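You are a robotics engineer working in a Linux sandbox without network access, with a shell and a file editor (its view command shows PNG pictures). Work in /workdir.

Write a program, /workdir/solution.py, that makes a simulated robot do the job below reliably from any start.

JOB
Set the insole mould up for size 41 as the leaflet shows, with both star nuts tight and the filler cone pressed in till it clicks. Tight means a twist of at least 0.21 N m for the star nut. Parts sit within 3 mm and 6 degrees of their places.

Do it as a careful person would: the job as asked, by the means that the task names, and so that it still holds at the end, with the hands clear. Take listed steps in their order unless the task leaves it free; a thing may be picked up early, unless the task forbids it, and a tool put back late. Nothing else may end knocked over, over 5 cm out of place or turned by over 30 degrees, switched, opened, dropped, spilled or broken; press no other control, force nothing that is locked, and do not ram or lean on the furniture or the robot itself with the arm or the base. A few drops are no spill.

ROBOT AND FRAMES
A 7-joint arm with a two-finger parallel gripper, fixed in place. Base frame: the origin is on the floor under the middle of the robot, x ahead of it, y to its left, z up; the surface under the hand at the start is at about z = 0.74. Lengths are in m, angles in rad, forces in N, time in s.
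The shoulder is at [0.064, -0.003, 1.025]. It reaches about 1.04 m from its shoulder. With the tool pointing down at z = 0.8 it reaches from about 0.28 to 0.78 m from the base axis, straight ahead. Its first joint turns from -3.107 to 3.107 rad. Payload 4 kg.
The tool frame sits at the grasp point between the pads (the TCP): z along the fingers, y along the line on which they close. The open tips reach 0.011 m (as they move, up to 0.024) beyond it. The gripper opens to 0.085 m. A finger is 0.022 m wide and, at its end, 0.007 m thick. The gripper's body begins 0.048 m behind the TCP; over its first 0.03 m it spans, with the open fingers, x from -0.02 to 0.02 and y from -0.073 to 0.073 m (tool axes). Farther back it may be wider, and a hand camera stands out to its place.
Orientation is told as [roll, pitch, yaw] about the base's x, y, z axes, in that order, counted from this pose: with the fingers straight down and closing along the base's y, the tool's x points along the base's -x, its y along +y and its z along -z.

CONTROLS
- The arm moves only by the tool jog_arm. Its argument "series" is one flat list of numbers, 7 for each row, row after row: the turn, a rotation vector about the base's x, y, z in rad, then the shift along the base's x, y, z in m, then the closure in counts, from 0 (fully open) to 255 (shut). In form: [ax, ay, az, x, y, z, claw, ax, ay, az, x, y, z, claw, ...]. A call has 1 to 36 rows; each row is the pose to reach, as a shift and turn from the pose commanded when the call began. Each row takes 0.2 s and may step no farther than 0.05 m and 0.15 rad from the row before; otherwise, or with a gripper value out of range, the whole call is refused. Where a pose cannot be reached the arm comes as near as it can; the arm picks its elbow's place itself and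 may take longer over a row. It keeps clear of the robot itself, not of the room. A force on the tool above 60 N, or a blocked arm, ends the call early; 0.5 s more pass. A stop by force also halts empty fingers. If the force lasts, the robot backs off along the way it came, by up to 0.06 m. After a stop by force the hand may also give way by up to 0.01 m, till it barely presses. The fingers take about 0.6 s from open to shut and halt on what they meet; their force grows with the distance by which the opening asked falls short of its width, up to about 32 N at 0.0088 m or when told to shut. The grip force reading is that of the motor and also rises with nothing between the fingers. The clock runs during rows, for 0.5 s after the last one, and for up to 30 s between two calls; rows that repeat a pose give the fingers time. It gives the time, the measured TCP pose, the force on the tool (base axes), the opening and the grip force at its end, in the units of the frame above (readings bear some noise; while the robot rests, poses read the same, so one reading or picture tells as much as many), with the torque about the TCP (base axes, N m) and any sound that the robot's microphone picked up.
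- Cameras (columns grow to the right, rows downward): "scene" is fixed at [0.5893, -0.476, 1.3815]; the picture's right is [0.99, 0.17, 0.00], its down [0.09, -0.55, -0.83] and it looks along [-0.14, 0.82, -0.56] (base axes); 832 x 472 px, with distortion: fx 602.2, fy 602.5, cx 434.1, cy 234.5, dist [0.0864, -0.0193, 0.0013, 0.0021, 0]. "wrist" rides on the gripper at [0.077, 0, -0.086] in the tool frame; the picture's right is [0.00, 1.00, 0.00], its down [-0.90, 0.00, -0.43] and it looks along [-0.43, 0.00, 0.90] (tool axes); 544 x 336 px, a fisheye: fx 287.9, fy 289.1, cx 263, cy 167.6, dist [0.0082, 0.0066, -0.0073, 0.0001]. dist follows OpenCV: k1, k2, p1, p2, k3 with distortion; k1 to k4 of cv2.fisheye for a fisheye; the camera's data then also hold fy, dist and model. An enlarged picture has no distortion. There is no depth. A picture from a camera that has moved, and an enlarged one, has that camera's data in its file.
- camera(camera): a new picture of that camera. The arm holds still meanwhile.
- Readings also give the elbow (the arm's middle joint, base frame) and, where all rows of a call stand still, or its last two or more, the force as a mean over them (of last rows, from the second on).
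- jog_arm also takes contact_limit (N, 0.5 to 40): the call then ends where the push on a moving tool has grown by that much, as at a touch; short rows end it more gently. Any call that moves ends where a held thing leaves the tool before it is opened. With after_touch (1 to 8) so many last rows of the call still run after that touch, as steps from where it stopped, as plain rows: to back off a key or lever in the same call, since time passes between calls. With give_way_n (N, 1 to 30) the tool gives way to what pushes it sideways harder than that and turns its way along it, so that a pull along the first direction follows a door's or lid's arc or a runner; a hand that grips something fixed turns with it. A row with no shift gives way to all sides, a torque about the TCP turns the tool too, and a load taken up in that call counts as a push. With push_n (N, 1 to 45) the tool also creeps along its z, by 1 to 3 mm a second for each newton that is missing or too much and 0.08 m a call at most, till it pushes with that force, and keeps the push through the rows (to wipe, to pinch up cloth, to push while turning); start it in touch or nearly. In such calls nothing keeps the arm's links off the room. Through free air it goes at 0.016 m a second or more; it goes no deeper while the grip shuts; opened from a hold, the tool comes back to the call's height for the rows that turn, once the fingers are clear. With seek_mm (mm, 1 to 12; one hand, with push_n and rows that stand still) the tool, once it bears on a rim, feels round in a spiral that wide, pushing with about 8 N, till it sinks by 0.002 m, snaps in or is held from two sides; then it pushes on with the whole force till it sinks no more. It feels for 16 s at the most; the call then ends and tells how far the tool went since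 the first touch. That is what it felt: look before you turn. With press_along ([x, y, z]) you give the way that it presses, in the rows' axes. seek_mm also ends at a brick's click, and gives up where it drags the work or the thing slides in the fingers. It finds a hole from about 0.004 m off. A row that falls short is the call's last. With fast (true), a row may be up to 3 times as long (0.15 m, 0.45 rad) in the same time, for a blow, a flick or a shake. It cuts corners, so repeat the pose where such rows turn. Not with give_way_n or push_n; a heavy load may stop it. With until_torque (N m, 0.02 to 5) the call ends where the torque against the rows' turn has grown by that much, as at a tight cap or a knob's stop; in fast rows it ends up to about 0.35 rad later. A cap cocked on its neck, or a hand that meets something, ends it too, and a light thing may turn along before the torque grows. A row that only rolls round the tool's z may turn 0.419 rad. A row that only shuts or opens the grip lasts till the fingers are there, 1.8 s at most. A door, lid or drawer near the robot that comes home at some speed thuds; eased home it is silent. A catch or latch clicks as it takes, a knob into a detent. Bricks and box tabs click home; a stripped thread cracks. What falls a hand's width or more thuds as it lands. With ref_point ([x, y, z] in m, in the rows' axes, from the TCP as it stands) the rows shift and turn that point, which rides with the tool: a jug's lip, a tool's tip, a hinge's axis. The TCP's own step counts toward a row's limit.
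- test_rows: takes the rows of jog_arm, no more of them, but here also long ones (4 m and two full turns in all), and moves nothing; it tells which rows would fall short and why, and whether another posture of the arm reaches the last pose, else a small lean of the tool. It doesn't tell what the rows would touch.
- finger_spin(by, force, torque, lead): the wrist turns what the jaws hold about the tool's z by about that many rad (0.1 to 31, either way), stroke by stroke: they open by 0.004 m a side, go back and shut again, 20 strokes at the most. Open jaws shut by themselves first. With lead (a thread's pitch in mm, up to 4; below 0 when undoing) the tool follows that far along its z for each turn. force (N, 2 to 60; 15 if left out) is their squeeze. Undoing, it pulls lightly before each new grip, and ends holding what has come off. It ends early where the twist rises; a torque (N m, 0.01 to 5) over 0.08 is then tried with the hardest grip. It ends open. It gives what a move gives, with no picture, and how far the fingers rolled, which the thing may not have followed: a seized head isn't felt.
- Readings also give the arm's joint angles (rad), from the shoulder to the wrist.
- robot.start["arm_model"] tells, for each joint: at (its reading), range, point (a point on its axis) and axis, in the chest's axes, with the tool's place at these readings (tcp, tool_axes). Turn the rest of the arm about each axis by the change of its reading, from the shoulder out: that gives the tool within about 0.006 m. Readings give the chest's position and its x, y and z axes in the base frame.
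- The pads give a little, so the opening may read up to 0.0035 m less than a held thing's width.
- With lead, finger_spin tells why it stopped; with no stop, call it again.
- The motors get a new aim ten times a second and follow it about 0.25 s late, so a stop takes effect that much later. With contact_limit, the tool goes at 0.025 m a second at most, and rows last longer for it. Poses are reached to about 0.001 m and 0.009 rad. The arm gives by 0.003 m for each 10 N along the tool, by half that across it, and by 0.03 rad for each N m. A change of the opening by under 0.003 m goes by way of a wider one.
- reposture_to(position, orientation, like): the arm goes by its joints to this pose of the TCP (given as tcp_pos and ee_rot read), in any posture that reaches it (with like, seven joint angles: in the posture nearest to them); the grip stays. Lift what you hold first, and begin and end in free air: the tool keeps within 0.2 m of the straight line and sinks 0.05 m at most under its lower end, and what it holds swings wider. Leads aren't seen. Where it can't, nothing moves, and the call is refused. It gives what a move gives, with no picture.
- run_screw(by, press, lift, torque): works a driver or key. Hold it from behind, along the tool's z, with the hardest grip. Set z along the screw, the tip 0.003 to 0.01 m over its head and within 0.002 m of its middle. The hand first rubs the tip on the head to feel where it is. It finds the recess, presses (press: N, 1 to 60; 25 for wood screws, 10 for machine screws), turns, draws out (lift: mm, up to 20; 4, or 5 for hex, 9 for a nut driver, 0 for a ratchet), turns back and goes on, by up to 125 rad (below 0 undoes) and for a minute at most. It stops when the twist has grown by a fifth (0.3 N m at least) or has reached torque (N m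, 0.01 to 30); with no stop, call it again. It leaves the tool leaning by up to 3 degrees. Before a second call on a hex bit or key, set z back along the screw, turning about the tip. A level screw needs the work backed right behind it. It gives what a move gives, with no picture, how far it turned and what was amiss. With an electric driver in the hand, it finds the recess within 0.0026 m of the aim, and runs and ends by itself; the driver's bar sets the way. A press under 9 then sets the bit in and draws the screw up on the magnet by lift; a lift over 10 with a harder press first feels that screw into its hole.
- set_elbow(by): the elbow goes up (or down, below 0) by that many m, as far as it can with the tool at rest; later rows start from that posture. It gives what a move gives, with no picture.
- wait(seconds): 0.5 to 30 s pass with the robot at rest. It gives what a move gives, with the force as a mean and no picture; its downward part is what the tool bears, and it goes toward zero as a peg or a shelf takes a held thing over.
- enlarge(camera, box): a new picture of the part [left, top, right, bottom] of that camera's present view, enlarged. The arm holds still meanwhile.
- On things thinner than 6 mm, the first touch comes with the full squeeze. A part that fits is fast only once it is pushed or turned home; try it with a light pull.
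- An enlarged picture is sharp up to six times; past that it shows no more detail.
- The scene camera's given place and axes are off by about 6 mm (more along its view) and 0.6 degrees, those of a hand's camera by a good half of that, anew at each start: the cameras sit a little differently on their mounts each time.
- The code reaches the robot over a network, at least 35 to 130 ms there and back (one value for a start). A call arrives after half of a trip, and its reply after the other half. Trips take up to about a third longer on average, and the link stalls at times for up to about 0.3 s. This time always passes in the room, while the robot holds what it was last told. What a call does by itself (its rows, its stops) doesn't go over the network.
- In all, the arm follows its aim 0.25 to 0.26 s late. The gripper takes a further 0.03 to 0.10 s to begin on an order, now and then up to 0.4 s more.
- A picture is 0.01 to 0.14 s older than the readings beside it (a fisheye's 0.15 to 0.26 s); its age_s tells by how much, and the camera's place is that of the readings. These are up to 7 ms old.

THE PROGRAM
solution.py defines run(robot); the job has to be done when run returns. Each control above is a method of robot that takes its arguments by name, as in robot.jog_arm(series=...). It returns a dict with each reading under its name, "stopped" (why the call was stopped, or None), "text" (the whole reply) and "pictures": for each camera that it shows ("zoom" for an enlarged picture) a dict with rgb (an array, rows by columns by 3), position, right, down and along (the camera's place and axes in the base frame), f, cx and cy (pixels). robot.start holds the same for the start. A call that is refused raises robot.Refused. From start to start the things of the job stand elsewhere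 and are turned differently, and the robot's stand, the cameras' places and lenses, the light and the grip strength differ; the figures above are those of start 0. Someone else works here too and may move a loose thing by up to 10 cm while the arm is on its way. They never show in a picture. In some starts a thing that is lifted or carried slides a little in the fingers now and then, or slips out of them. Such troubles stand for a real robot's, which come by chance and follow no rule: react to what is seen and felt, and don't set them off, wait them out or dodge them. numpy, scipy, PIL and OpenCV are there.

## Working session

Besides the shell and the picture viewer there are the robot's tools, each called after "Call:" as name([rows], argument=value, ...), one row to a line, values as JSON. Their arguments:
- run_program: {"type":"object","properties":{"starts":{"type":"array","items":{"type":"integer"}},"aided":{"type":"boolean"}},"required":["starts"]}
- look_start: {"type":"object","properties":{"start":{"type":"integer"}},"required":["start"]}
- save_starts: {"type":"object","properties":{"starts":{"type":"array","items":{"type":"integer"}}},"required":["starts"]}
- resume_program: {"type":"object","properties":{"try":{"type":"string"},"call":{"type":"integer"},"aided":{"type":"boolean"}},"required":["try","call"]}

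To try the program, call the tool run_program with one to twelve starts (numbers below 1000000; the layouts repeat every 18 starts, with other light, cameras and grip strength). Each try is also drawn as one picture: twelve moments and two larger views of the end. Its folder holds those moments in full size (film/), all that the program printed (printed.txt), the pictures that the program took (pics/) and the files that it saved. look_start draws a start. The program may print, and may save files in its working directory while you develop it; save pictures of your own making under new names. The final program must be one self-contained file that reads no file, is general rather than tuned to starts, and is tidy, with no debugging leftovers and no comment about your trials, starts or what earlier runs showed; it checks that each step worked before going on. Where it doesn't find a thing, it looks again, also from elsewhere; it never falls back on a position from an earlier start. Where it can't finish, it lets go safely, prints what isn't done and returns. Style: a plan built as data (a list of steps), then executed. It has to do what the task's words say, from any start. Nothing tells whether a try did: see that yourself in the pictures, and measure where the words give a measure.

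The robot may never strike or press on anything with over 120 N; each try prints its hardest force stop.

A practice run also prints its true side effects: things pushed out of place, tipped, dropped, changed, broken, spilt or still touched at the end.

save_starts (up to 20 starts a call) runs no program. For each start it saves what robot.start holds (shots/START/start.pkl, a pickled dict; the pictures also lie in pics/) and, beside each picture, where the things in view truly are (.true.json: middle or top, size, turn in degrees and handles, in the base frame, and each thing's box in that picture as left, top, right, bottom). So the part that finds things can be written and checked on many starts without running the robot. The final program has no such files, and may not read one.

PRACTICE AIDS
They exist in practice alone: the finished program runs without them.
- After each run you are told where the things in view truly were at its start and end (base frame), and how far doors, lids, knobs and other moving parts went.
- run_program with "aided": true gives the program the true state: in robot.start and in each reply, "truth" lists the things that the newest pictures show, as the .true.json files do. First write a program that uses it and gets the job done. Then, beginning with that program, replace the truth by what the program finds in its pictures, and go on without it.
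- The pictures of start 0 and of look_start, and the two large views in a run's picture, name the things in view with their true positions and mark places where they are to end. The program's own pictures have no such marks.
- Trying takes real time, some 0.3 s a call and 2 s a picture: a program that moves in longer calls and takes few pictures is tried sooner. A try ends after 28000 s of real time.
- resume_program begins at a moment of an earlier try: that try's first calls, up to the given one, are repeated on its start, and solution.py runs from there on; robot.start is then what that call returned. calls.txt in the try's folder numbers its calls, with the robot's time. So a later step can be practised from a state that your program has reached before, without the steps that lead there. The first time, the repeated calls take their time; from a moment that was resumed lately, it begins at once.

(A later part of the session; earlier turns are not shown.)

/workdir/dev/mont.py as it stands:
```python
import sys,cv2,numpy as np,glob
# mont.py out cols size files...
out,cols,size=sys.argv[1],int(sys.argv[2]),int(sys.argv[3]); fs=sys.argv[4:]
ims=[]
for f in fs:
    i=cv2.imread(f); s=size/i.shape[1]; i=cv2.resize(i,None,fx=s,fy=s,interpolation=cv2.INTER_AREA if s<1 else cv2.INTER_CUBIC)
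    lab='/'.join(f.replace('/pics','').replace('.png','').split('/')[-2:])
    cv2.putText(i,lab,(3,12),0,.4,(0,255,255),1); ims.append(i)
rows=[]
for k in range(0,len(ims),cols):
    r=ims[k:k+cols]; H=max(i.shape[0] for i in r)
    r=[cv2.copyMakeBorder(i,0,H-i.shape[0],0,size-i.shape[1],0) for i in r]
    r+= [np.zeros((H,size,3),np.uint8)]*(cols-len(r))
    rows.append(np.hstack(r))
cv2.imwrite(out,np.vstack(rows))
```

```bash
cd /workdir; mkdir -p src; cat > src/10_geometry.py <<'E'
"""Set the insole mould up for size 41, in the order of the leaflet.

The hand camera surveys the bench and is calibrated on the mould. Each part is
then found, gripped, measured in the fingers, put in by feel and checked.
Lengths are in m, angles in rad; poses are 4 x 4 matrices in the base frame.
"""
import itertools
import re
from dataclasses import dataclass, field
from functools import cached_property, lru_cache

import cv2
import numpy as np
from scipy import ndimage
from scipy.spatial.transform import Rotation

MM = 0.001
DEG = np.pi / 180
BENCH_Z = 0.74
X, Y, Z = np.eye(3)


class Setback(Exception):
    """A step went wrong in a way that a new attempt may put right."""


class GiveUp(Exception):
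    """A step cannot be finished."""


# ---------------------------------------------------------------- geometry

def turn(vector):
    return Rotation.from_rotvec(vector).as_matrix()


def rotvec(matrix):
    return Rotation.from_matrix(matrix[:3, :3]).as_rotvec()


def pose(position=(0, 0, 0), rotation=None):
    result = np.eye(4)
    result[:3, 3] = position
    if rotation is not None:
        result[:3, :3] = rotation
    return result


def flat_pose(x, y, z, yaw=0.0):
    return pose((x, y, z), turn(Z * yaw))


def inverse(frame):
    return pose(-frame[:3, 3] @ frame[:3, :3], frame[:3, :3].T)


def carry(frame, points):
    return np.asarray(points) @ frame[:3, :3].T + frame[:3, 3]


def shifted(frame, shift):
    return pose(frame[:3, 3] + shift, frame[:3, :3])


def unit(vector):
    return vector / (np.linalg.norm(vector, axis=-1, keepdims=True) + 1e-12)


def length(vector):
    return float(np.linalg.norm(vector))


def angle_between(a, b):
    return float(np.arccos(np.clip(unit(a) @ unit(b), -1, 1)))


def turn_onto(a, b):
    """The shortest rotation that takes direction a to direction b."""
    return turn(unit(np.cross(a, b)) * angle_between(a, b))


def heading(vector):
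    return float(np.arctan2(vector[1], vector[0]))


def level(angle):
    return np.array([np.cos(angle), np.sin(angle), 0.0])


def outline(corners, radius, step=2 * MM):
    """Points and outward normals round a convex polygon grown by radius."""
    corners = np.array(corners, float)
    if len(corners) == 1:
        count = max(16, 4 * round(np.pi * radius / step / 2))
        angles = np.arange(count) * 2 * np.pi / count
        normals = np.c_[np.cos(angles), np.sin(angles)]
        return corners + radius * normals, normals
    points, normals = [], []
    for a, b, c in zip(corners, np.roll(corners, -1, 0), np.roll(corners, -2, 0)):
        first, second = heading(b - a) - np.pi / 2, heading(c - b) - np.pi / 2
        count = max(1, round(length(b - a) / step))
        for share in (np.arange(count) + 0.5) / count:
            normals.append(level(first)[:2])
            points.append(a + (b - a) * share + radius * normals[-1])
        sweep = (second - first) % (2 * np.pi)
        for share in np.linspace(0, 1, max(4, round(sweep * radius / step) + 1)):
            normals.append(level(first + sweep * share)[:2])
            points.append(b + radius * normals[-1])
    return np.array(points), np.array(normals)


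def rectangle(long, wide, radius):
    """Corners and radius of a rounded rectangle, as outline takes them."""
    x, y = long / 2 - radius, wide / 2 - radius
    return [(-x, -y), (x, -y), (x, y), (-x, y)], radius


def circle(radius):
    return [(0.0, 0.0)], radius


def at_height(points, z):
    return np.c_[points, np.full(len(points), z)]


def box_distance(points, half, radius=0.0):
    """Signed distance to a box round the origin whose upright edges are rounded."""
    corner = np.abs(points[:, :2]) - (np.array(half[:2]) - radius)
    side = np.hypot(*np.maximum(corner, 0).T) + np.minimum(corner.max(1), 0) - radius
    cap = np.abs(points[:, 2]) - half[2]
    return np.hypot(np.maximum(side, 0), np.maximum(cap, 0)) + np.minimum(np.maximum(side, cap), 0)


def depth_inside(points, polygon):
    """Distance of points from the edge of a polygon, above 0 inside it."""
    edges = np.roll(polygon, -1, 0) - polygon
    offsets = points[:, None] - polygon
    along = np.clip((offsets * edges).sum(2) / (edges ** 2).sum(1), 0, 1)
    distance = np.linalg.norm(offsets - along[..., None] * edges, axis=2).min(1)
    share = offsets[..., 1] / (edges[:, 1] + 1e-12)
    crossings = ((share >= 0) & (share < 1) & (offsets[..., 0] < share * edges[:, 0])).sum(1)
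    return np.where(crossings % 2 == 1, distance, -distance)


E
cat > src/30_arm.py <<'E'
# ---------------------------------------------------------------- hand and arm

HAND_DOWN = np.diag([-1.0, 1.0, -1.0])
FULL_OPENING = 85 * MM
OPENING_BY_COUNTS = ((0, 40, 80, 120, 160, 200, 240, 255),
                     (85.2, 72.5, 58.2, 45.3, 31.5, 18.2, 5.1, 0.0))
SHUT = 255


def counts(opening):
    claw, width = OPENING_BY_COUNTS
    return float(np.interp(-opening / MM, -np.array(width), claw))


def tip_reach(opening):
    """How far the finger tips stand beyond the TCP."""
    return np.sqrt((57.5 * MM) ** 2 - (opening / 2 - 5.5 * MM) ** 2) - 33 * MM


def hand_down(yaw):
    return turn(Z * yaw) @ HAND_DOWN


def loft(low, high, step):
    """Points on the skin of a body between two rectangles (x0, x1, y0, y1, z), given in mm."""
    low, high = np.array(low, float), np.array(high, float)
    points = []
    for share in np.linspace(0, 1, 2 + int(abs(high[4] - low[4]) / step)):
        x0, x1, y0, y1, z = low + (high - low) * share
        xs = np.linspace(x0, x1, 2 + int((x1 - x0) / step))
        ys = np.linspace(y0, y1, 2 + int((y1 - y0) / step))
        points += [(x, y, z) for x in xs for y in ys if share == 0 or x in (x0, x1) or y in (y0, y1)]
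    return np.array(points) * MM


@lru_cache(maxsize=None)
def hand_skin(opening_mm):
    """Points on the hand in the tool frame, and the room that each should keep."""
    pad, tip = opening_mm / 2, tip_reach(opening_mm * MM) / MM
    knuckle = 62 + 11 * opening_mm / 85
    finger = [(loft((-11, 11, pad, pad + 7, tip), (-11, 11, pad, pad + 7, tip - 38), 6), 0),
              (loft((-7.5, 7.5, pad + 8, pad + 12, tip - 6), (-8, 8, pad + 8, pad + 14, tip - 38), 8), 0),
              (loft((-14, 14, pad, pad + 14, tip - 38), (-18, 18, pad, pad + 30, tip - 48), 9), 2),
              (loft((-18, 18, pad, pad + 31, tip - 52), (-19, 19, 20, knuckle, tip - 92), 12), 3)]
    pieces = finger + [(points * (1, -1, 1), room) for points, room in finger]
    pieces += [(loft((-56, -30, -17, 17, -82), (-56, -30, -17, 17, -122), 14), 8),
               (loft((64, 92, -16, 16, -80), (45, 100, -16, 16, -115), 14), 8),
               (loft((40, 78, -43, 43, -136), (40, 78, -43, 43, -172), 22), 8)]
    ring = outline(*circle(46 * MM), 18 * MM)[0]
    pieces += [(at_height(ring * (0.85 if z > -140 else 1), z * MM), 8) for z in range(-100, -350, -30)]
    return (np.vstack([points for points, _ in pieces]),
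            np.concatenate([np.full(len(points), room * MM) for points, room in pieces]))


class Reach:
    """What the arm can reach with its elbow up."""

    def __init__(self, start):
        model = start["arm_model"]
        points = np.array(model["point"]) + start["chest position"]
        self.shoulder = np.array([points[0, 0], points[0, 1], points[1, 2]])
        self.upper = length(points[3] - points[1])
        self.fore = length(points[5] - points[3])
        self.hand = length(np.array(model["tcp"]) + start["chest position"] - points[5])

    def azimuth(self, point):
        return heading(point - self.shoulder)

    def radius(self, point):
        return length((point - self.shoulder)[:2])

    def slack(self, tool):
        """About the angle by which the tightest joint is inside its useful range."""
        axis = tool[:3, 2]
        arm = tool[:3, 3] - self.hand * axis - self.shoulder
        span = length(arm)
        spare = self.upper + self.fore - 8 * MM - span
        if spare <= 0 or span < 0.27:
            return min(12 * spare, span - 0.27)
        out = arm / span
        along = (span ** 2 + self.upper ** 2 - self.fore ** 2) / (2 * span)
        elbow = along * out + np.sqrt(self.upper ** 2 - along ** 2) * unit(Z - out[2] * out)
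        forearm = unit(arm - elbow)
        hinge = unit(np.cross(forearm, axis))
        bend = angle_between(forearm, axis)
        twist = angle_between(hinge, np.cross(Z, out))
        roll = angle_between(-hinge, tool[:3, 1])
        return min(12 * spare, 1.98 - bend, bend - 0.3, 1.7 - twist, 2.92 - roll)

    def split(self, tool):
        """A pose as azimuth, radius, height, roll and lean, which blend without passing a joint's end."""
        azimuth = self.azimuth(tool[:3, 3])
        local = turn(-Z * azimuth) @ tool[:3, :3]
        lean = turn_onto(-Z, local[:, 2])
        roll = heading(-(lean.T @ local)[:, 0]) % (2 * np.pi)
        return np.r_[azimuth, self.radius(tool[:3, 3]), tool[2, 3], roll, rotvec(lean)[:2]]

    def join(self, azimuth, radius, height, roll, lean_side, lean_in):
        position = self.shoulder * (1, 1, 0) + radius * level(azimuth) + height * Z
        return pose(position, turn(Z * azimuth) @ turn([lean_side, lean_in, 0]) @ hand_down(roll))

    def arc(self, start, end, step):
        a, b = self.split(start), self.split(end)
        span = np.abs(b - a)
        travel = length([span[0] * max(a[1], b[1]), span[1], span[2]])
        count = int(1 + max(travel / step, (abs(b[0] - a[0] + b[3] - a[3]) + length(span[4:])) / (3.2 * step)))
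        return [self.join(*(a + (b - a) * k / count)) for k in range(1, count + 1)]


def line(start, end, step):
    shift, swing = end[:3, 3] - start[:3, 3], rotvec(end @ inverse(start))
    count = int(1 + max(length(shift) / step, length(swing) / 0.12))
    return [pose(start[:3, 3] + shift * k / count, turn(swing * k / count) @ start[:3, :3])
            for k in range(1, count + 1)]


class Arm:
    """The robot's controls, with poses in place of rows."""

    def __init__(self, robot):
        self.robot = robot
        self.claw = 0.0
        self.note(robot.start)

    def note(self, reply):
        self.reply = reply
        self.tool = pose(reply["tcp_pos"], Rotation.from_euler("xyz", reply["ee_rot"]).as_matrix() @ HAND_DOWN)
        self.width = reply["width"]
        self.force = np.array(reply["contact_force"])
        return reply

    @property
    def position(self):
        return self.tool[:3, 3]

    def rows(self, rows, **options):
        series = [float(value) for row in rows for value in row]
        return self.note(self.robot.jog_arm(series=series, **options))

    def follow(self, path, rest=0, **options):
        """Go through the poses; tells whether the arm got to the last one."""
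        path = list(path) + [path[-1]] * rest
        while path:
            rows = []
            while path and len(rows) < 36:
                swing = rotvec(path[0] @ inverse(self.tool))
                if rows and length(swing) > 2.8:
                    break
                rows.append([*swing, *(path.pop(0)[:3, 3] - self.position), self.claw])
            if self.rows(rows, **options)["stopped"]:
                return False
        return True

    def straight(self, target, step=20 * MM, rest=0, **options):
        return self.follow(line(self.tool, target, step), rest, **options)

    def shift(self, offset, step=20 * MM, rest=0, **options):
        return self.straight(shifted(self.tool, offset), step, rest, **options)

    def grip(self, claw):
        self.claw = claw
        self.rows([[0] * 6 + [claw]])

    def open_to(self, opening):
        if abs(counts(opening) - self.claw) > 1:
            self.grip(counts(opening))

    def wait(self, seconds=0.5):
        return self.note(self.robot.wait(seconds=seconds))


E
cat > src/20_things.py <<'E'
# ---------------------------------------------------------------- the things

E
cat > src/40_camera.py <<'E'
# ---------------------------------------------------------------- pictures

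def camera_frame(picture):
    u, _, vt = np.linalg.svd(np.c_[picture["right"], picture["down"], picture["along"]])
    return pose(picture["position"], u @ vt)


class Mount:
    """How a camera truly sits, relative to where it is said to sit."""

    def __init__(self):
        self.error = np.eye(4)


class View:
    """A picture with its camera's geometry."""

    def __init__(self, picture, mount, tool=None, opening=FULL_OPENING):
        self.rgb = np.asarray(picture["rgb"])
        self.stated = camera_frame(picture)
        self.mount, self.tool, self.opening = mount, tool, opening
        self.focal = np.array([picture["f"], picture.get("fy", picture["f"])])
        self.centre = np.array([picture["cx"], picture["cy"]])
        self.model = picture.get("model")
        self.dist = np.array(picture.get("dist", np.zeros(5)), float)
        self.size = np.array(self.rgb.shape[1::-1])

    @property
    def frame(self):
        return self.stated @ self.mount.error

    @property
    def eye(self):
        return self.frame[:3, 3]

    def pixels(self, local):
        """Pixels of points given in the camera's own frame."""
        xy, z, k = local[..., :2], local[..., 2:], self.dist
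        if self.model == "fisheye":
            radius = np.linalg.norm(xy, axis=-1, keepdims=True) + 1e-12
            angle = np.minimum(np.arctan2(radius, z), 1.4)
            xy = xy / radius * angle * (1 + np.polyval(np.r_[k[3::-1], 0], angle ** 2))
        else:
            xy = np.clip(xy / np.maximum(z, 1e-3), -2.5, 2.5)
            if self.model:
                square = np.minimum((xy ** 2).sum(-1, keepdims=True), 2)
                xy = xy * (1 + k[0] * square + k[1] * square ** 2)
        return self.centre + self.focal * xy

    def project(self, points):
        return self.pixels(carry(inverse(self.frame), points))

    def rays(self, pixels):
        goal = (np.asarray(pixels, float) - self.centre) / self.focal
        guess = goal.copy()
        for _ in range(6):
            if self.model == "fisheye":
                angle = np.linalg.norm(guess, axis=-1, keepdims=True)
                local = np.concatenate([unit(guess) * np.sin(angle), np.cos(angle)], -1)
            else:
                local = np.concatenate([guess, np.ones_like(guess[..., :1])], -1)
            guess = guess + goal - (self.pixels(local) - self.centre) / self.focal
        return unit(local) @ self.frame[:3, :3].T

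    def on_level(self, pixels, z):
        rays = self.rays(pixels)
        return self.eye + rays * (z - self.eye[2]) / np.minimum(rays[..., 2:], -1e-3)

    def scale(self, point):
        """Pixels for each metre at that point."""
        return self.focal[0] / length(point - self.eye)

    def inside(self, pixels, border=0):
        return ((pixels >= border) & (pixels <= self.size - 1 - border)).all(-1)

    def sample(self, image, pixels):
        pixels = np.asarray(pixels, np.float32)
        grid = pixels if pixels.ndim == 3 else pixels.reshape(-1, 1, 2)
        values = cv2.remap(image, grid, None, cv2.INTER_LINEAR)
        return values.reshape(pixels.shape[:-1] + image.shape[2:])


E
cat > dev/e7.py <<'E'
import pickle
def run(robot):
    arm=Arm(robot); reach=Reach(robot.start); log=dict(survey=[],close=[],truth=robot.start['truth'],start=robot.start)
    CAM=inverse(arm.tool)@camera_frame(robot.start['pictures']['wrist'])
    lens=View(robot.start['pictures']['wrist'],Mount())
    def go(T,rest=2):
        ok=arm.follow(reach.arc(arm.tool,T,.04),rest)
        if not ok or 'short' in arm.reply['text'] or length(arm.position-T[:3,3])>.004: print(reach.slack(T),arm.reply['text'])
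    for az in (-8,14,36,58,80,102)[::1 if reach.azimuth(arm.position)<1 else -1]:
        T=reach.join(az*DEG-.12,.52,1.03,-np.pi/2%(2*np.pi),.25,-.1); go(T)
        log['survey'].append((arm.tool,robot.camera(camera='wrist')['pictures']['wrist']))
    print(arm.reply['joint angles'],reach.slack(T),arm.reply['clock'])
    things=[t for t in robot.start['truth'] if t['name'] in('heel core','arch core','gold size plug','ball core','toe core','guide pin','star nut','filler cone','clear mould plate','insole mould')]
    things.sort(key=lambda t:heading(t['centre']),reverse=reach.azimuth(arm.position)>1)
    for t in things:
        c=np.array(t['centre']); az=reach.azimuth(c); big=t['size'][0]>.1; d=.3 if big else .2; best=[]
        for lean in (0,.15,.3,.45,.6):
            for off in (0.1,.2,.35,.5):
                R=reach.join(az,0,0,4.9,0,-lean)[:3,:3]; u=np.cos(off)*Z-np.sin(off)*level(az+.5)
                T=pose(c+d*u-R@CAM[:3,3],R); px=lens.pixels(carry(inverse(T@CAM),c))
                if reach.slack(T)>.1 and 60<px[1]<200 and 130<px[0]<400: best.append((lean*.5+off,T,px))
        if not best: print('no view',t['name']); continue
        _,T,px=min(best,key=lambda b:b[0]); go(T)
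        h=(.16 if big else .04)/d*288; box=[max(0,px[0]-h),max(0,px[1]-h),min(544,px[0]+h),min(336,px[1]+h)]
        log['close'].append((t,arm.tool,robot.enlarge(camera='wrist',box=[int(b) for b in box])['pictures']['zoom']))
    pickle.dump(log,open('log.pkl','wb'))
E
cat src/10* src/30* src/40* dev/e7.py > solution.py; python3 - <<'E'
import pickle
exec(open('solution.py').read())
s=pickle.load(open('shots/0/start.pkl','rb')); r=Reach(s); print(r.shoulder,r.upper,r.fore,r.hand)
class B: start=s
a=Arm(B); print(r.slack(a.tool), r.split(a.tool), np.abs(r.join(*r.split(a.tool))-a.tool).max())
T=r.join(.3,.52,1.03,4.7,.25,-.1); print(r.slack(T),r.split(T), (T@inverse(a.tool)@camera_frame(s['pictures']['wrist']))[:3,2:], len(hand_skin(30)[0]))
E
```

```text
[6.0100e-02 1.0000e-04 1.0248e+00] 0.42073313394597295 0.3143335330504844 0.30950003231017614
0.6158904812706372 [0.95362985 0.42230643 1.0556     5.32955545 0.         0.        ] 2.220446049250313e-16
0.6920933695036231 [ 0.3   0.52  1.03  4.7   0.25 -0.1 ] [[ 0.1424795   0.53362559]
 [-0.159136    0.2023076 ]
 [-0.97692135  1.13163452]] 813
```

Call:
run_program(starts=[19,21,24], aided=true)

```text
start 19: the program ran to its end; ended at 15 s after 12 calls; force stops 0; side effects: none; picture: runs/009_start19/film.png
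truly, at the start (base frame, m): insole mould middle [0.4, 0.369, 0.767], turned -137.0 degrees; heel core middle [0.577, 0.365, 0.747], turned 63.0 degrees; arch core middle [0.681, 0.103, 0.747], turned -70.0 degrees; gold size plug middle [0.528, 0.074, 0.765], turned -45.0 degrees; ball core middle [0.502, 0.198, 0.765], turned -45.0 degrees; toe core middle [0.702, 0.209, 0.765], turned 8.0 degrees; guide pin middle [0.594, 0.297, 0.767], turned 135.0 degrees; guide pin middle [0.665, 0.227, 0.767], turned 135.0 degrees; clear mould plate middle [0.055, 0.728, 0.768], turned -44.0 degrees; star nut middle [0.266, 0.525, 0.749], turned 26.0 degrees; star nut middle [0.189, 0.419, 0.749], turned -125.0 degrees; filler cone middle [0.655, 0.368, 0.755], turned -56.0 degrees; grey size plug middle [0.485, 0.116, 0.765], turned -45.0 degrees; mould parts board middle [0.559, 0.191, 0.749], turned -45.0 degrees; mould leaflet middle [0.629, 0.593, 0.873], turned -34.0 degrees
truly, at the end (base frame, m): insole mould middle [0.4, 0.369, 0.767], turned -137.0 degrees; heel core middle [0.577, 0.365, 0.747], turned 63.0 degrees; arch core middle [0.681, 0.103, 0.747], turned -70.0 degrees; gold size plug middle [0.528, 0.074, 0.765], turned -45.0 degrees; ball core middle [0.502, 0.198, 0.765], turned -45.0 degrees; toe core middle [0.702, 0.209, 0.765], turned 8.0 degrees; guide pin middle [0.594, 0.297, 0.767], turned 135.0 degrees; guide pin middle [0.665, 0.227, 0.767], turned 135.0 degrees; clear mould plate middle [0.055, 0.728, 0.768], turned -44.0 degrees; star nut middle [0.266, 0.525, 0.749], turned 26.0 degrees; star nut middle [0.189, 0.419, 0.749], turned -125.0 degrees; filler cone middle [0.655, 0.368, 0.755], turned -56.0 degrees; mould lid board middle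 [0.147, 0.635, 0.751], turned -45.0 degrees
[1.379, 0.476, -0.202, 1.328, -0.176, 1.276, 1.724] 0.6921479536244639 15.0
no view clear mould plate
no view star nut
no view star nut
no view insole mould
no view heel core
no view filler cone
no view guide pin
no view ball core
no view guide pin
no view toe core
no view arch core
no view gold size plug

start 21: the program ran to its end; ended at 15 s after 12 calls; force stops 0; side effects: none; picture: runs/009_start21/film.png
truly, at the start (base frame, m): insole mould middle [0.443, 0.536, 0.767], turned 137.0 degrees; heel core middle [0.76, 0.332, 0.765], turned -68.0 degrees; arch core middle [0.34, 0.34, 0.747], turned 153.0 degrees; gold size plug middle [0.566, 0.194, 0.765], turned -47.0 degrees; ball core middle [0.545, 0.318, 0.765], turned -47.0 degrees; toe core middle [0.293, 0.526, 0.747], turned 130.0 degrees; guide pin middle [0.641, 0.414, 0.767], turned 133.0 degrees; guide pin middle [0.709, 0.341, 0.767], turned 133.0 degrees; clear mould plate middle [0.171, 0.769, 0.783], turned 43.0 degrees; star nut middle [0.225, 0.606, 0.758], turned -109.0 degrees; star nut middle [0.269, 0.661, 0.758], turned 176.0 degrees; filler cone middle [0.75, 0.234, 0.764], turned -117.0 degrees; grey size plug middle [0.525, 0.238, 0.765], turned -47.0 degrees; mould parts board middle [0.602, 0.309, 0.749], turned -47.0 degrees
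truly, at the end (base frame, m): insole mould middle [0.443, 0.536, 0.767], turned 137.0 degrees; heel core middle [0.76, 0.332, 0.765], turned -68.0 degrees; arch core middle [0.34, 0.34, 0.747], turned 153.0 degrees; gold size plug middle [0.566, 0.194, 0.765], turned -47.0 degrees; ball core middle [0.545, 0.318, 0.765], turned -47.0 degrees; toe core middle [0.293, 0.526, 0.747], turned 130.0 degrees; guide pin middle [0.641, 0.414, 0.767], turned 133.0 degrees; guide pin middle [0.709, 0.341, 0.767], turned 133.0 degrees; clear mould plate middle [0.171, 0.769, 0.783], turned 43.0 degrees; star nut middle [0.225, 0.606, 0.758], turned -109.0 degrees; star nut middle [0.269, 0.661, 0.758], turned 176.0 degrees; filler cone middle [0.75, 0.234, 0.764], turned -117.0 degrees; mould lid board middle [0.2, 0.738, 0.751], turned -47.0 degrees
[1.025, 0.613, -0.873, 1.302, 0.23, 1.286, 1.408] 0.6922499168038594 15.0
no view clear mould plate
no view star nut
no view star nut
no view toe core
no view insole mould
no view arch core
no view guide pin
no view ball core
no view guide pin
no view heel core
no view gold size plug
no view filler cone

start 24: the program ran to its end; ended at 12 s after 12 calls; force stops 0; side effects: none; picture: runs/009_start24/film.png
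truly, at the start (base frame, m): insole mould middle [0.422, 0.46, 0.767], turned -56.0 degrees; heel core middle [0.339, 0.27, 0.747], turned -115.0 degrees; arch core middle [0.621, 0.37, 0.75], turned 132.0 degrees; gold size plug middle [0.536, 0.083, 0.765], turned -45.0 degrees; ball core middle [0.511, 0.207, 0.765], turned -45.0 degrees; toe core middle [0.236, 0.359, 0.747], turned 56.0 degrees; guide pin middle [0.603, 0.306, 0.767], turned 135.0 degrees; guide pin middle [0.674, 0.235, 0.767], turned 135.0 degrees; clear mould plate middle [0.115, 0.679, 0.783], turned 43.0 degrees; star nut middle [0.295, 0.636, 0.758], turned 26.0 degrees; star nut middle [0.152, 0.567, 0.758], turned 126.0 degrees; filler cone middle [0.458, 0.085, 0.764], turned -51.0 degrees; grey size plug middle [0.494, 0.126, 0.765], turned -45.0 degrees; mould parts board middle [0.568, 0.2, 0.749], turned -45.0 degrees
truly, at the end (base frame, m): insole mould middle [0.422, 0.46, 0.767], turned -56.0 degrees; heel core middle [0.339, 0.27, 0.747], turned -115.0 degrees; arch core middle [0.621, 0.37, 0.75], turned 132.0 degrees; gold size plug middle [0.536, 0.083, 0.765], turned -45.0 degrees; ball core middle [0.511, 0.207, 0.765], turned -45.0 degrees; toe core middle [0.236, 0.359, 0.747], turned 56.0 degrees; guide pin middle [0.603, 0.306, 0.767], turned 135.0 degrees; guide pin middle [0.674, 0.235, 0.767], turned 135.0 degrees; clear mould plate middle [0.115, 0.679, 0.783], turned 43.0 degrees; star nut middle [0.295, 0.636, 0.758], turned 26.0 degrees; star nut middle [0.152, 0.567, 0.758], turned 126.0 degrees; filler cone middle [0.458, 0.085, 0.764], turned -51.0 degrees; mould parts board middle [0.568, 0.2, 0.749], turned -45.0 degrees; mould leaflet middle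 [0.577, 0.627, 0.873], turned -48.0 degrees; grey size plug middle [0.494, 0.126, 0.765], turned -45.0 degrees
0.6921454640273348 clock: 10.6
tcp_pos: [0.4329, 0.3646, 1.0304]
ee_rot: [0.105, 0.25, -0.785]
contact_force: [0.2, -0.6, 0.2]
moment: [-0.01, 0.0, 0.04]
width: 0.0852
gripper_force: 0.1
joint angles: [3.061, -0.911, 1.588, 1.361, 0.759, 1.468, 1.028]
elbow: [0.3877, -0.0145, 1.2876]
out of reach, approached as far as the arm can: row 5 (row 5: joint 1 at its end (1 is at the shoulder); short by 0.031 m and 0.052 rad)
joints allow a turn about the tool's z of: [4.189, -2.094]
chest position: [-0.0, -0.0001, 1.0247]
chest axes: [[1.0, 0.0, 0.0], [0.0, 1.0, 0.0], [0.0, 0.0, 1.0]]
0.692145464027335 clock: 11.4
tcp_pos: [0.4331, 0.3643, 1.0303]
ee_rot: [0.105, 0.25, -0.785]
contact_force: [0.2, 0.4, 0.2]
moment: [0.0, 0.02, 0.0]
width: 0.0852
gripper_force: 0.0
joint angles: [3.061, -0.911, 1.588, 1.361, 0.759, 1.468, 1.028]
elbow: [0.3873, -0.0157, 1.2887]
out of reach, approached as far as the arm can: row 1 (row 1: joint 1 at its end (1 is at the shoulder); short by 0.035 m and 0.07 rad)
joints allow a turn about the tool's z of: [4.189, -2.094]
chest position: [-0.0, -0.0001, 1.0247]
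chest axes: [[1.0, 0.0, 0.0], [0.0, 1.0, 0.0], [0.0, 0.0, 1.0]]
0.6921454640273348 clock: 12.2
tcp_pos: [0.4326, 0.3657, 1.0303]
ee_rot: [0.105, 0.25, -0.785]
contact_force: [-0.6, -0.4, -0.7]
moment: [0.0, 0.02, -0.01]
width: 0.0852
gripper_force: 0.1
joint angles: [3.063, -0.887, 1.627, 1.361, 0.724, 1.445, 1.051]
elbow: [0.383, -0.0142, 1.2967]
out of reach, approached as far as the arm can: row 1 (row 1: joint 1 at its end (1 is at the shoulder); short by 0.036 m and 0.07 rad)
joints allow a turn about the tool's z of: [4.189, -2.094]
chest position: [-0.0, -0.0001, 1.0247]
chest axes: [[1.0, 0.0, 0.0], [0.0, 1.0, 0.0], [0.0, 0.0, 1.0]]
[3.063, -0.887, 1.627, 1.361, 0.724, 1.445, 1.051] 0.6921454640273348 12.2
no view gold size plug
no view filler cone
no view guide pin
no view ball core
no view guide pin
no view arch core
no view heel core
no view insole mould
no view toe core
no view star nut
no view star nut
no view clear mould plate
```

```bash
cd /workdir; python3 dev/mont.py dev/v/a.png 3 544 $(ls runs/009_start19/pics/*wrist.png | tail -6)
```

```text
(no output)
```

View /workdir/dev/v/a.png

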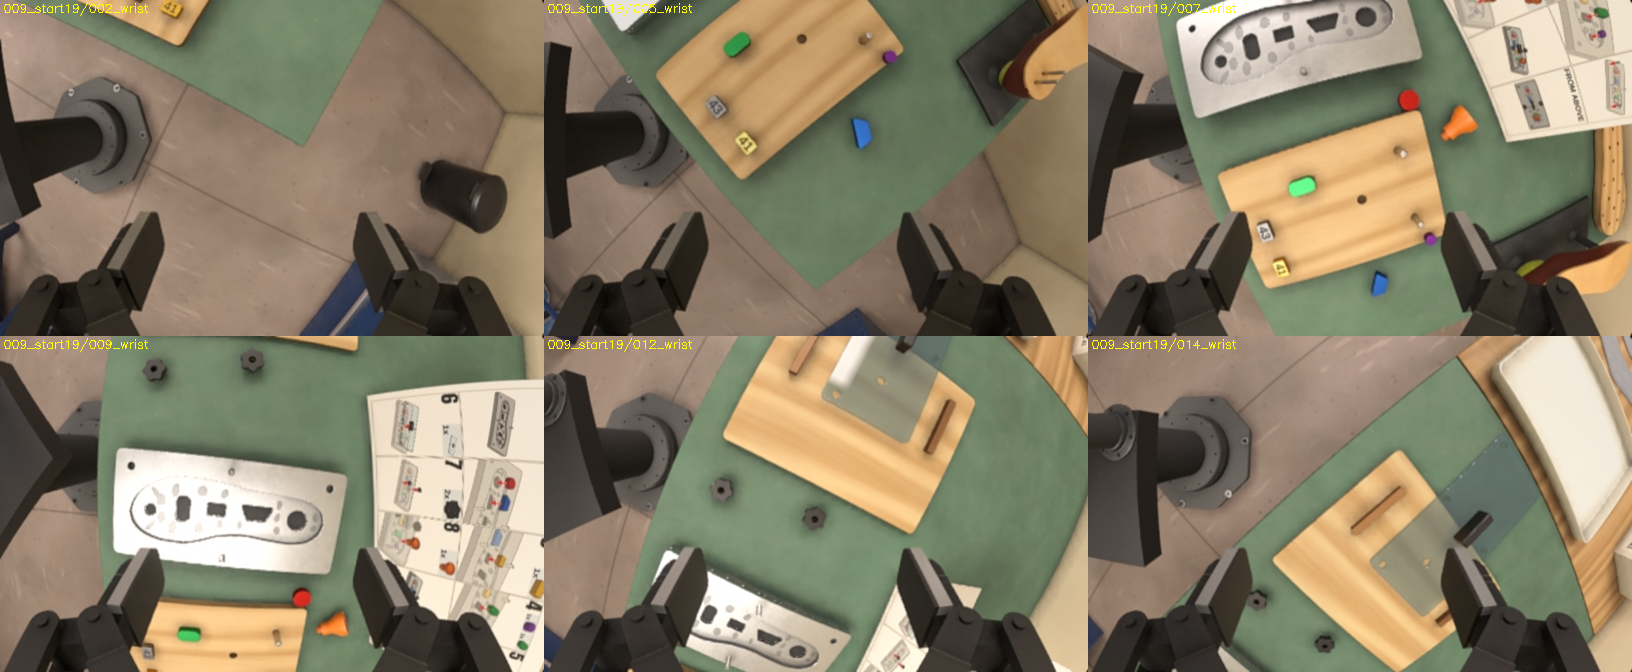

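```bash
cd /workdir; cat > dev/e8.py <<'E'
def run(robot):
    arm=Arm(robot); reach=Reach(robot.start); np.set_printoptions(precision=2,suppress=True)
    def st(tag):
        w=arm.position-reach.hand*arm.tool[:3,2]-reach.shoulder; e=np.array(arm.reply['elbow'])-reach.shoulder; o=unit(w)
        print(tag,arm.reply['clock'],np.array(arm.reply['joint angles']),'swivel',round(angle_between(e-(e@o)*o,Z-o[2]*o),2),arm.reply['stopped'],arm.position*1e3)
    st('start')
    for az in (102,80,58,36,14):
        T=reach.join(az*DEG-.12,.52,1.03,-np.pi/2%(2*np.pi),.25,-.1); arm.follow(reach.arc(arm.tool,T,.04)); st(az)
        if az in (102,58,14): arm.note(robot.set_elbow(by=.2)); st('elbow'); print(arm.reply['text'][-200:])
    for az,r,roll in ((45,.55,1),(10,.7,5.5),(80,.6,3),(45,.55,.4),(45,.55,5.9)):
        T=reach.join(az*DEG,r,.86,roll,0,0); arm.follow(reach.arc(arm.tool,T,.04)); st((az,r,roll))
        arm.note(robot.set_elbow(by=.2)); st('elbow')
E
cat src/10* src/30* src/40* dev/e8.py > solution.py
```

```text
(no output)
```

Call:
run_program(starts=[24])

```text
start 24: the program crashed; ended at 18 s after 10 calls; force stops 0; side effects: none; picture: runs/010_start24/film.png
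truly, at the start (base frame, m): insole mould middle [0.422, 0.46, 0.767], turned -56.0 degrees; heel core middle [0.339, 0.27, 0.747], turned -115.0 degrees; arch core middle [0.621, 0.37, 0.75], turned 132.0 degrees; gold size plug middle [0.536, 0.083, 0.765], turned -45.0 degrees; ball core middle [0.511, 0.207, 0.765], turned -45.0 degrees; toe core middle [0.236, 0.359, 0.747], turned 56.0 degrees; guide pin middle [0.603, 0.306, 0.767], turned 135.0 degrees; guide pin middle [0.674, 0.235, 0.767], turned 135.0 degrees; clear mould plate middle [0.115, 0.679, 0.783], turned 43.0 degrees; star nut middle [0.295, 0.636, 0.758], turned 26.0 degrees; star nut middle [0.152, 0.567, 0.758], turned 126.0 degrees; filler cone middle [0.458, 0.085, 0.764], turned -51.0 degrees; grey size plug middle [0.494, 0.126, 0.765], turned -45.0 degrees; mould parts board middle [0.568, 0.2, 0.749], turned -45.0 degrees
truly, at the end (base frame, m): insole mould middle [0.422, 0.46, 0.767], turned -56.0 degrees; heel core middle [0.339, 0.27, 0.747], turned -115.0 degrees; arch core middle [0.621, 0.37, 0.75], turned 132.0 degrees; gold size plug middle [0.536, 0.083, 0.765], turned -45.0 degrees; ball core middle [0.511, 0.207, 0.765], turned -45.0 degrees; toe core middle [0.236, 0.359, 0.747], turned 56.0 degrees; guide pin middle [0.603, 0.306, 0.767], turned 135.0 degrees; guide pin middle [0.674, 0.235, 0.767], turned 135.0 degrees; clear mould plate middle [0.115, 0.679, 0.783], turned 43.0 degrees; star nut middle [0.295, 0.636, 0.758], turned 26.0 degrees; star nut middle [0.152, 0.567, 0.758], turned 126.0 degrees; filler cone middle [0.458, 0.085, 0.764], turned -51.0 degrees; mould parts board middle [0.568, 0.2, 0.749], turned -45.0 degrees; grey size plug middle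 [0.494, 0.126, 0.765], turned -45.0 degrees; mould leaflet middle [0.577, 0.627, 0.873], turned -48.0 degrees
start 0.0 [ 2.29 -0.77  1.45  1.5   0.77  1.71  2.39] swivel 1.09 None [ 482.2    5.2 1068.9]
102 2.8 [ 3.06 -0.74  1.64  1.44  0.67  1.51  1.83] swivel 0.96 None [ 388.9  334.4 1051. ]
elbow 3.6 [ 3.06 -0.74  1.64  1.44  0.67  1.51  1.83] swivel 0.96 None [ 388.4  333.3 1051. ]
1, 1.834]
elbow: [0.3386, -0.0134, 1.3403]
out of reach, approached as far as the arm can: row 1
chest position: [-0.0, -0.0001, 1.0247]
chest axes: [[1.0, 0.0, 0.0], [0.0, 1.0, 0.0], [0.0, 0.0, 1.0]]
80 4.3 [ 3.06 -0.74  1.64  1.44  0.67  1.51  1.83] swivel 0.97 None [ 388.9  334.2 1051. ]
58 5.1 [ 3.06 -0.74  1.66  1.44  0.66  1.49  1.78] swivel 0.95 None [ 390.7  338.5 1050.9]
elbow 6.0 [ 3.06 -0.74  1.66  1.44  0.66  1.49  1.78] swivel 0.96 None [ 390.7  338.5 1050.8]
2, 1.782]
elbow: [0.3408, -0.0112, 1.3399]
out of reach, approached as far as the arm can: row 1
chest position: [-0.0, -0.0001, 1.0247]
chest axes: [[1.0, 0.0, 0.0], [0.0, 1.0, 0.0], [0.0, 0.0, 1.0]]
36 8.5 [ 2.81 -0.75  1.87  1.36  0.51  1.34  1.22] swivel 0.84 None [ 515.1  251.5 1029. ]
14 10.2 [ 2.43 -0.73  1.89  1.38  0.48  1.32  1.23] swivel 0.81 None [ 574.3   65.3 1030.2]
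elbow 12.7 [ 2.87 -0.47  2.83  1.36 -0.13  1.26  1.73] swivel 0.12 None [ 574.3   67.  1030.4]
57, 1.726]
elbow: [0.2441, -0.032, 1.3998]
out of reach, approached as far as the arm can: row 1
chest position: [-0.0, -0.0001, 1.0247]
chest axes: [[1.0, 0.0, 0.0], [0.0, 1.0, 0.0], [0.0, 0.0, 1.0]]
Traceback (most recent call last):
  File "solution.py", line 408, in run
    T=reach.join(az*DEG,r,.86,roll,0,0); arm.follow(reach.arc(arm.tool,T,.04)); st((az,r,roll))
                                         ~~~~~~~~~~^^^^^^^^^^^^^^^^^^^^^^^^^^^
  File "solution.py", line 294, in follow
    if self.rows(rows, **options)["stopped"]:
       ~~~~~~~~~^^^^^^^^^^^^^^^^^
  File "solution.py", line 282, in rows
    return self.note(self.robot.jog_arm(series=series, **options))
                     ~~~~~~~~~~~~~~~~~~^^^^^^^^^^^^^^^^^^^^^^^^^^
Refused: row 1 steps farther than a row can; nothing moved
```

Call:
save_starts(starts=[18,19,20,21,22,23,24,25,26,27,28,29,30,31,32,33,34,35,36,37])

```text
shots/18: start.pkl, pics/000_scene.true.json, pics/000_wrist.true.json
shots/19: start.pkl, pics/000_scene.true.json, pics/000_wrist.true.json
shots/20: start.pkl, pics/000_scene.true.json, pics/000_wrist.true.json
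shots/21: start.pkl, pics/000_scene.true.json, pics/000_wrist.true.json
shots/22: start.pkl, pics/000_scene.true.json, pics/000_wrist.true.json
shots/23: start.pkl, pics/000_scene.true.json, pics/000_wrist.true.json
shots/24: start.pkl, pics/000_scene.true.json, pics/000_wrist.true.json
shots/25: start.pkl, pics/000_scene.true.json, pics/000_wrist.true.json
shots/26: start.pkl, pics/000_scene.true.json, pics/000_wrist.true.json
shots/27: start.pkl, pics/000_scene.true.json, pics/000_wrist.true.json
shots/28: start.pkl, pics/000_scene.true.json, pics/000_wrist.true.json
shots/29: start.pkl, pics/000_scene.true.json, pics/000_wrist.true.json
shots/30: start.pkl, pics/000_scene.true.json, pics/000_wrist.true.json
shots/31: start.pkl, pics/000_scene.true.json, pics/000_wrist.true.json
shots/32: start.pkl, pics/000_scene.true.json, pics/000_wrist.true.json
shots/33: start.pkl, pics/000_scene.true.json, pics/000_wrist.true.json
shots/34: start.pkl, pics/000_scene.true.json, pics/000_wrist.true.json
shots/35: start.pkl, pics/000_scene.true.json, pics/000_wrist.true.json
shots/36: start.pkl, pics/000_scene.true.json, pics/000_wrist.true.json
shots/37: start.pkl, pics/000_scene.true.json, pics/000_wrist.true.json
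```

```bash
cd /workdir; python3 - <<'E'
import pickle,numpy as np
np.set_printoptions(precision=2,suppress=True)
for i in range(38):
    d=pickle.load(open(f'shots/{i}/start.pkl','rb'));P=d['pictures']
    print(i,np.array(d['tcp_pos']),np.array(d['joint angles']),np.array(d['elbow']),P['scene']['position'],P['wrist']['cx'],P['wrist']['f'])
E
```

```text
0 [0.3  0.34 1.06] [ 0.93  0.28 -0.03  1.5   0.01  1.36  2.18] [0.13 0.09 1.43] [ 0.59 -0.48  1.38] 263.0 287.9
1 [0.08 0.37 1.08] [ 1.5   0.14 -0.01  1.59  0.    1.42  1.63] [0.07 0.06 1.44] [ 0.53 -0.23  1.66] 263.0 287.9
2 [0.16 0.43 1.08] [ 1.35  0.31  0.03  1.38 -0.01  1.45  1.82] [0.09 0.12 1.43] [ 0.57 -0.26  1.61] 263.0 287.9
3 [0.3  0.34 0.99] [ 0.94  0.33 -0.02  1.66  0.01  1.16  2.19] [0.14 0.1  1.42] [-0.5   1.09  1.6 ] 263.0 287.9
4 [0.19 0.42 0.99] [ 1.26  0.36 -0.    1.6   0.    1.19  1.88] [0.11 0.14 1.42] [ 0.61 -0.32  1.55] 263.0 287.9
5 [0.29 0.34 1.09] [ 0.9   0.25 -0.09  1.43  0.02  1.46  2.15] [0.13 0.08 1.43] [ 0.56 -0.72  1.57] 263.0 287.9
6 [0.21 0.39 1.04] [ 1.21  0.28 -0.    1.56  0.    1.3   1.93] [0.11 0.11 1.43] [ 0.41 -0.34  1.49] 263.0 287.9
7 [0.43 0.17 1.06] [ 0.    0.28 -0.59  1.52  0.16  1.39  2.54] [ 0.17 -0.    1.43] [-0.45  0.46  1.52] 263.0 287.9
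8 [0.33 0.32 1.  ] [ 0.83  0.31 -0.02  1.65  0.01  1.18  2.28] [0.15 0.09 1.43] [ 0.85 -0.31  1.52] 263.0 287.9
9 [0.43 0.17 1.09] [ 0.04  0.26 -0.51  1.44  0.13  1.47  2.6 ] [ 0.17 -0.    1.43] [-0.47  0.32  1.53] 263.0 287.9
10 [0.18 0.42 1.05] [ 1.3   0.32  0.01  1.46 -0.    1.36  1.85] [0.1  0.13 1.42] [ 0.4  -0.3   1.64] 263.0 287.9
11 [0.36 0.29 1.02] [ 0.69  0.29 -0.1   1.62  0.03  1.24  2.35] [0.16 0.07 1.43] [ 0.47 -0.51  1.45] 263.0 287.9
12 [0.19 0.38 1.05] [ 1.25  0.24 -0.    1.57  0.    1.34  1.9 ] [0.1  0.09 1.43] [ 0.68 -0.35  1.56] 263.0 287.9
13 [0.15 0.42 1.01] [ 1.34  0.32 -0.02  1.58  0.01  1.24  1.78] [0.1  0.13 1.42] [ 0.48 -0.72  1.66] 263.0 287.9
14 [0.42 0.19 1.09] [ 0.07  0.27 -0.55  1.44  0.14  1.48  2.52] [0.17 0.   1.43] [-0.38  0.43  1.52] 263.0 287.9
15 [0.16 0.45 1.05] [ 1.36  0.38  0.02  1.36 -0.01  1.4   1.8 ] [0.1  0.15 1.42] [ 0.53 -0.37  1.4 ] 263.0 287.9
16 [0.42 0.23 1.08] [ 0.23  0.32 -0.5   1.4   0.15  1.45  2.42] [0.19 0.02 1.43] [ 0.73 -0.32  1.49] 263.0 287.9
17 [0.42 0.19 1.08] [ 0.07  0.28 -0.57  1.47  0.15  1.44  2.5 ] [0.17 0.   1.43] [ 0.49 -0.78  1.66] 263.0 287.9
18 [0.29 0.36 1.05] [ 0.97  0.29 -0.04  1.52  0.01  1.34  2.14] [0.13 0.1  1.43] [ 0.89 -0.63  1.65] 263.0 287.9
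19 [0.35 0.3  1.03] [ 0.77  0.28 -0.05  1.59  0.02  1.28  2.32] [0.15 0.08 1.43] [ 0.67 -0.35  1.46] 263.0 287.9
20 [0.46 0.   1.09] [-0.84  0.65 -1.58  1.45  0.65  1.67  2.48] [ 0.22 -0.19  1.36] [-0.19  0.79  1.61] 263.0 287.9
21 [0.52 0.16 1.02] [-0.09  0.55 -0.75  1.36  0.37  1.38  2.49] [ 0.27 -0.03  1.39] [-0.34  0.8   1.41] 263.0 287.9
22 [0.32 0.34 1.01] [ 0.87  0.31 -0.04  1.59  0.01  1.24  2.23] [0.15 0.09 1.43] [ 0.36 -0.24  1.68] 263.0 287.9
23 [0.34 0.32 1.04] [ 0.76  0.29 -0.12  1.54  0.04  1.32  2.25] [0.15 0.08 1.43] [ 0.32 -0.36  1.5 ] 263.0 287.9
24 [0.48 0.01 1.07] [ 2.29 -0.77  1.45  1.5   0.77  1.71  2.39] [ 0.26 -0.21  1.33] [-0.3  0.6  1.6] 263.0 287.9
25 [ 0.46 -0.04  1.04] [ 2.13 -0.87  1.32  1.63  0.85  1.72  2.38] [ 0.24 -0.26  1.3 ] [-0.48  0.49  1.48] 263.0 287.9
26 [0.34 0.29 0.99] [ 0.7   0.28 -0.13  1.7   0.04  1.16  2.3 ] [0.15 0.07 1.43] [ 0.8  -0.34  1.53] 263.0 287.9
27 [0.31 0.34 1.06] [ 0.92  0.27 -0.03  1.48  0.01  1.39  2.19] [0.13 0.09 1.43] [ 0.92 -0.48  1.65] 263.0 287.9
28 [0.38 0.27 1.  ] [ 0.55  0.32 -0.22  1.62  0.07  1.21  2.36] [0.17 0.06 1.43] [ 0.83 -0.32  1.4 ] 263.0 287.9
29 [ 0.45 -0.09  1.05] [ 0.2   0.24  0.54  1.6  -0.13  1.33 -2.79] [0.16 0.01 1.43] [-0.62  0.38  1.81] 263.0 287.9
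30 [0.42 0.19 1.01] [-0.01  0.34 -0.67  1.64  0.22  1.23  2.44] [ 0.2  -0.01  1.42] [ 0.68 -0.3   1.61] 263.0 287.9
31 [ 0.5  -0.14  1.01] [ 0.18  0.45  0.76  1.5  -0.32  1.31 -2.53] [0.24 0.03 1.4 ] [-0.12  0.65  1.66] 263.0 287.9
32 [0.46 0.24 1.06] [ 0.29  0.41 -0.4   1.33  0.15  1.43  2.46] [0.22 0.04 1.41] [-0.45  0.41  1.43] 263.0 287.9
33 [0.46 0.03 1.08] [-0.77  0.69 -1.61  1.49  0.69  1.66  2.36] [ 0.24 -0.19  1.35] [-0.29  0.45  1.55] 263.0 287.9
34 [ 0.46 -0.04  1.04] [ 2.13 -0.87  1.32  1.63  0.84  1.72  2.38] [ 0.24 -0.27  1.3 ] [-0.25  0.51  1.62] 263.0 287.9
35 [ 0.45 -0.02  1.09] [ 0.94  0.57  1.68  1.53 -0.57  1.66 -2.44] [0.21 0.18 1.37] [-0.32  0.5   1.55] 263.0 287.9
36 [0.31 0.29 1.02] [ 0.74  0.21 -0.12  1.7   0.02  1.23  2.28] [0.13 0.06 1.44] [ 0.67 -0.3   1.58] 263.0 287.9
37 [0.2  0.42 1.05] [ 1.24  0.32 -0.02  1.47  0.01  1.36  1.88] [0.11 0.12 1.42] [ 0.46 -0.45  1.41] 263.0 287.9
```

```bash
cd /workdir; python3 - <<'E'
s=open('src/30_arm.py').read()
a=s.index('    def slack(self, tool):'); b=s.index('    def split(self, tool):')
s=s[:a]+'''    def spare(self, tool):
        """How much farther the wrist could go out."""
        wrist = tool[:3, 3] - self.hand * tool[:3, 2] - self.shoulder
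        return self.upper + self.fore - 8 * MM - length(wrist)

    def joints(self, tool):
        """The seven joint angles for a pose within reach."""
        axis = tool[:3, 2]
        wrist = tool[:3, 3] - self.hand * axis - self.shoulder
        span, out = length(wrist), unit(wrist)
        along = min((span ** 2 + self.upper ** 2 - self.fore ** 2) / (2 * span), self.upper)
        elbow = along * out + np.sqrt(self.upper ** 2 - along ** 2) * unit(Z - out[2] * out)
        forearm, left = unit(wrist - elbow), level(heading(wrist) + np.pi / 2)
        hinge = unit(cross(forearm, axis))
        return np.array([heading(wrist), angle_about(Z, elbow, left), 0, angle_between(elbow, forearm),
                         angle_about(left, hinge, -forearm), angle_between(forearm, axis),
                         angle_about(-hinge, tool[:3, 1], -axis)])

    def slack(self, tool):
        """About the angle by which the tightest joint is inside its useful range."""
        spare = 12 * self.spare(tool)
        if spare <= 0:
            return spare
        _, _, _, fold, twist, bend, roll = self.joints(tool)
        return min(spare, 2.4 - fold, 1.7 - abs(twist), 1.98 - bend, bend - 0.3, 2.92 - abs(roll))

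'''+s[b:]
s=s.replace('''            if self.rows(rows, **options)["stopped"]:
                return False''','''            reply = self.rows(rows, **options)
            if reply["stopped"] or "out of reach" in reply["text"]:
                return False''')
open('src/30_arm.py','w').write(s)
s=open('src/10_geometry.py').read()
s=s.replace('''def turn_onto(a, b):''','''def cross(a, b):
    return np.array([a[1] * b[2] - a[2] * b[1], a[2] * b[0] - a[0] * b[2], a[0] * b[1] - a[1] * b[0]])


def angle_about(a, b, axis):
    """The signed angle from a to b, both square to the axis."""
    return float(np.arctan2(cross(a, b) @ axis, a @ b))


def turn_onto(a, b):''').replace("turn(unit(np.cross(a, b))","turn(unit(cross(a, b))").replace("return Rotation.from_rotvec(vector).as_matrix()","return cv2.Rodrigues(np.array(vector, float))[0]")
open('src/10_geometry.py','w').write(s)
E
cat > dev/e7.py <<'E'
import pickle
def run(robot):
    arm=Arm(robot); reach=Reach(robot.start); log=dict(survey=[],close=[],truth=robot.start['truth'],start=robot.start); np.set_printoptions(precision=2,suppress=True)
    CAM=inverse(arm.tool)@camera_frame(robot.start['pictures']['wrist'])
    lens=View(robot.start['pictures']['wrist'],Mount()); sw=[]
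    def swivel():
        w=arm.position-reach.hand*arm.tool[:3,2]-reach.shoulder; e=np.array(arm.reply['elbow'])-reach.shoulder; o=unit(w)
        return angle_between(e-(e@o)*o,Z-o[2]*o)
    def go(T,rest=2):
        ok=arm.follow(reach.arc(arm.tool,T,.04),rest); sw.append(swivel())
        if not ok or length(arm.position-T[:3,3])>.004: print(reach.slack(T),arm.reply['text'])
    for az in (8,30,52,74,96):
        T=reach.join(az*DEG-.12,.52,1.03,-np.pi/2%(2*np.pi),.25,-.1)
        if az==8:
            arm.note(robot.reposture_to(position=T[:3,3].tolist(),orientation=Rotation.from_matrix(T[:3,:3]@HAND_DOWN).as_euler('xyz').tolist(),like=reach.joints(T).tolist()))
            print(arm.reply['clock'],np.array(arm.reply['joint angles'])-reach.joints(T)); arm.wait()
        else: go(T)
        log['survey'].append((arm.tool,robot.camera(camera='wrist')['pictures']['wrist']))
    things=[t for t in robot.start['truth'] if t['name'] in('heel core','arch core','gold size plug','toe core','star nut','filler cone','clear mould plate','insole mould')]+[t for t in robot.start['truth'] if t['name']=='guide pin'][:1]
    things.sort(key=lambda t:heading(t['centre']),reverse=True)
    for t in things:
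        c=np.array(t['centre']); az=reach.azimuth(c); big=t['size'][0]>.1; d=.3 if big else .2; best=[]
        for lean in (0,.15,.3,.45,.6):
            for off in (0,.15,.3,.45):
                R=reach.join(az,0,0,4.9,0,-lean)[:3,:3]; u=unit(Z-np.tan(off)*level(az)+(.4 if big else .2)*level(az+np.pi/2))
                T=pose(c+d*u-R@CAM[:3,3],R); px=lens.pixels(carry(inverse(T@CAM),c))
                if reach.slack(T)>.1 and 60<px[1]<200 and 130<px[0]<400: best.append((lean*.5+off,T,px))
        if not best: print('no view',t['name']); continue
        _,T,px=min(best,key=lambda b:b[0]); go(T)
        h=(.16 if big else .04)/d*288; box=[max(0,px[0]-h),max(0,px[1]-h),min(544,px[0]+h),min(336,px[1]+h)]
        log['close'].append((t,arm.tool,robot.enlarge(camera='wrist',box=[int(b) for b in box])['pictures']['zoom']))
    print('swivel',np.array(sw))
    pickle.dump(log,open('log.pkl','wb'))
E
cat src/10* src/30* src/40* dev/e7.py > solution.py
```

```text
(no output)
```

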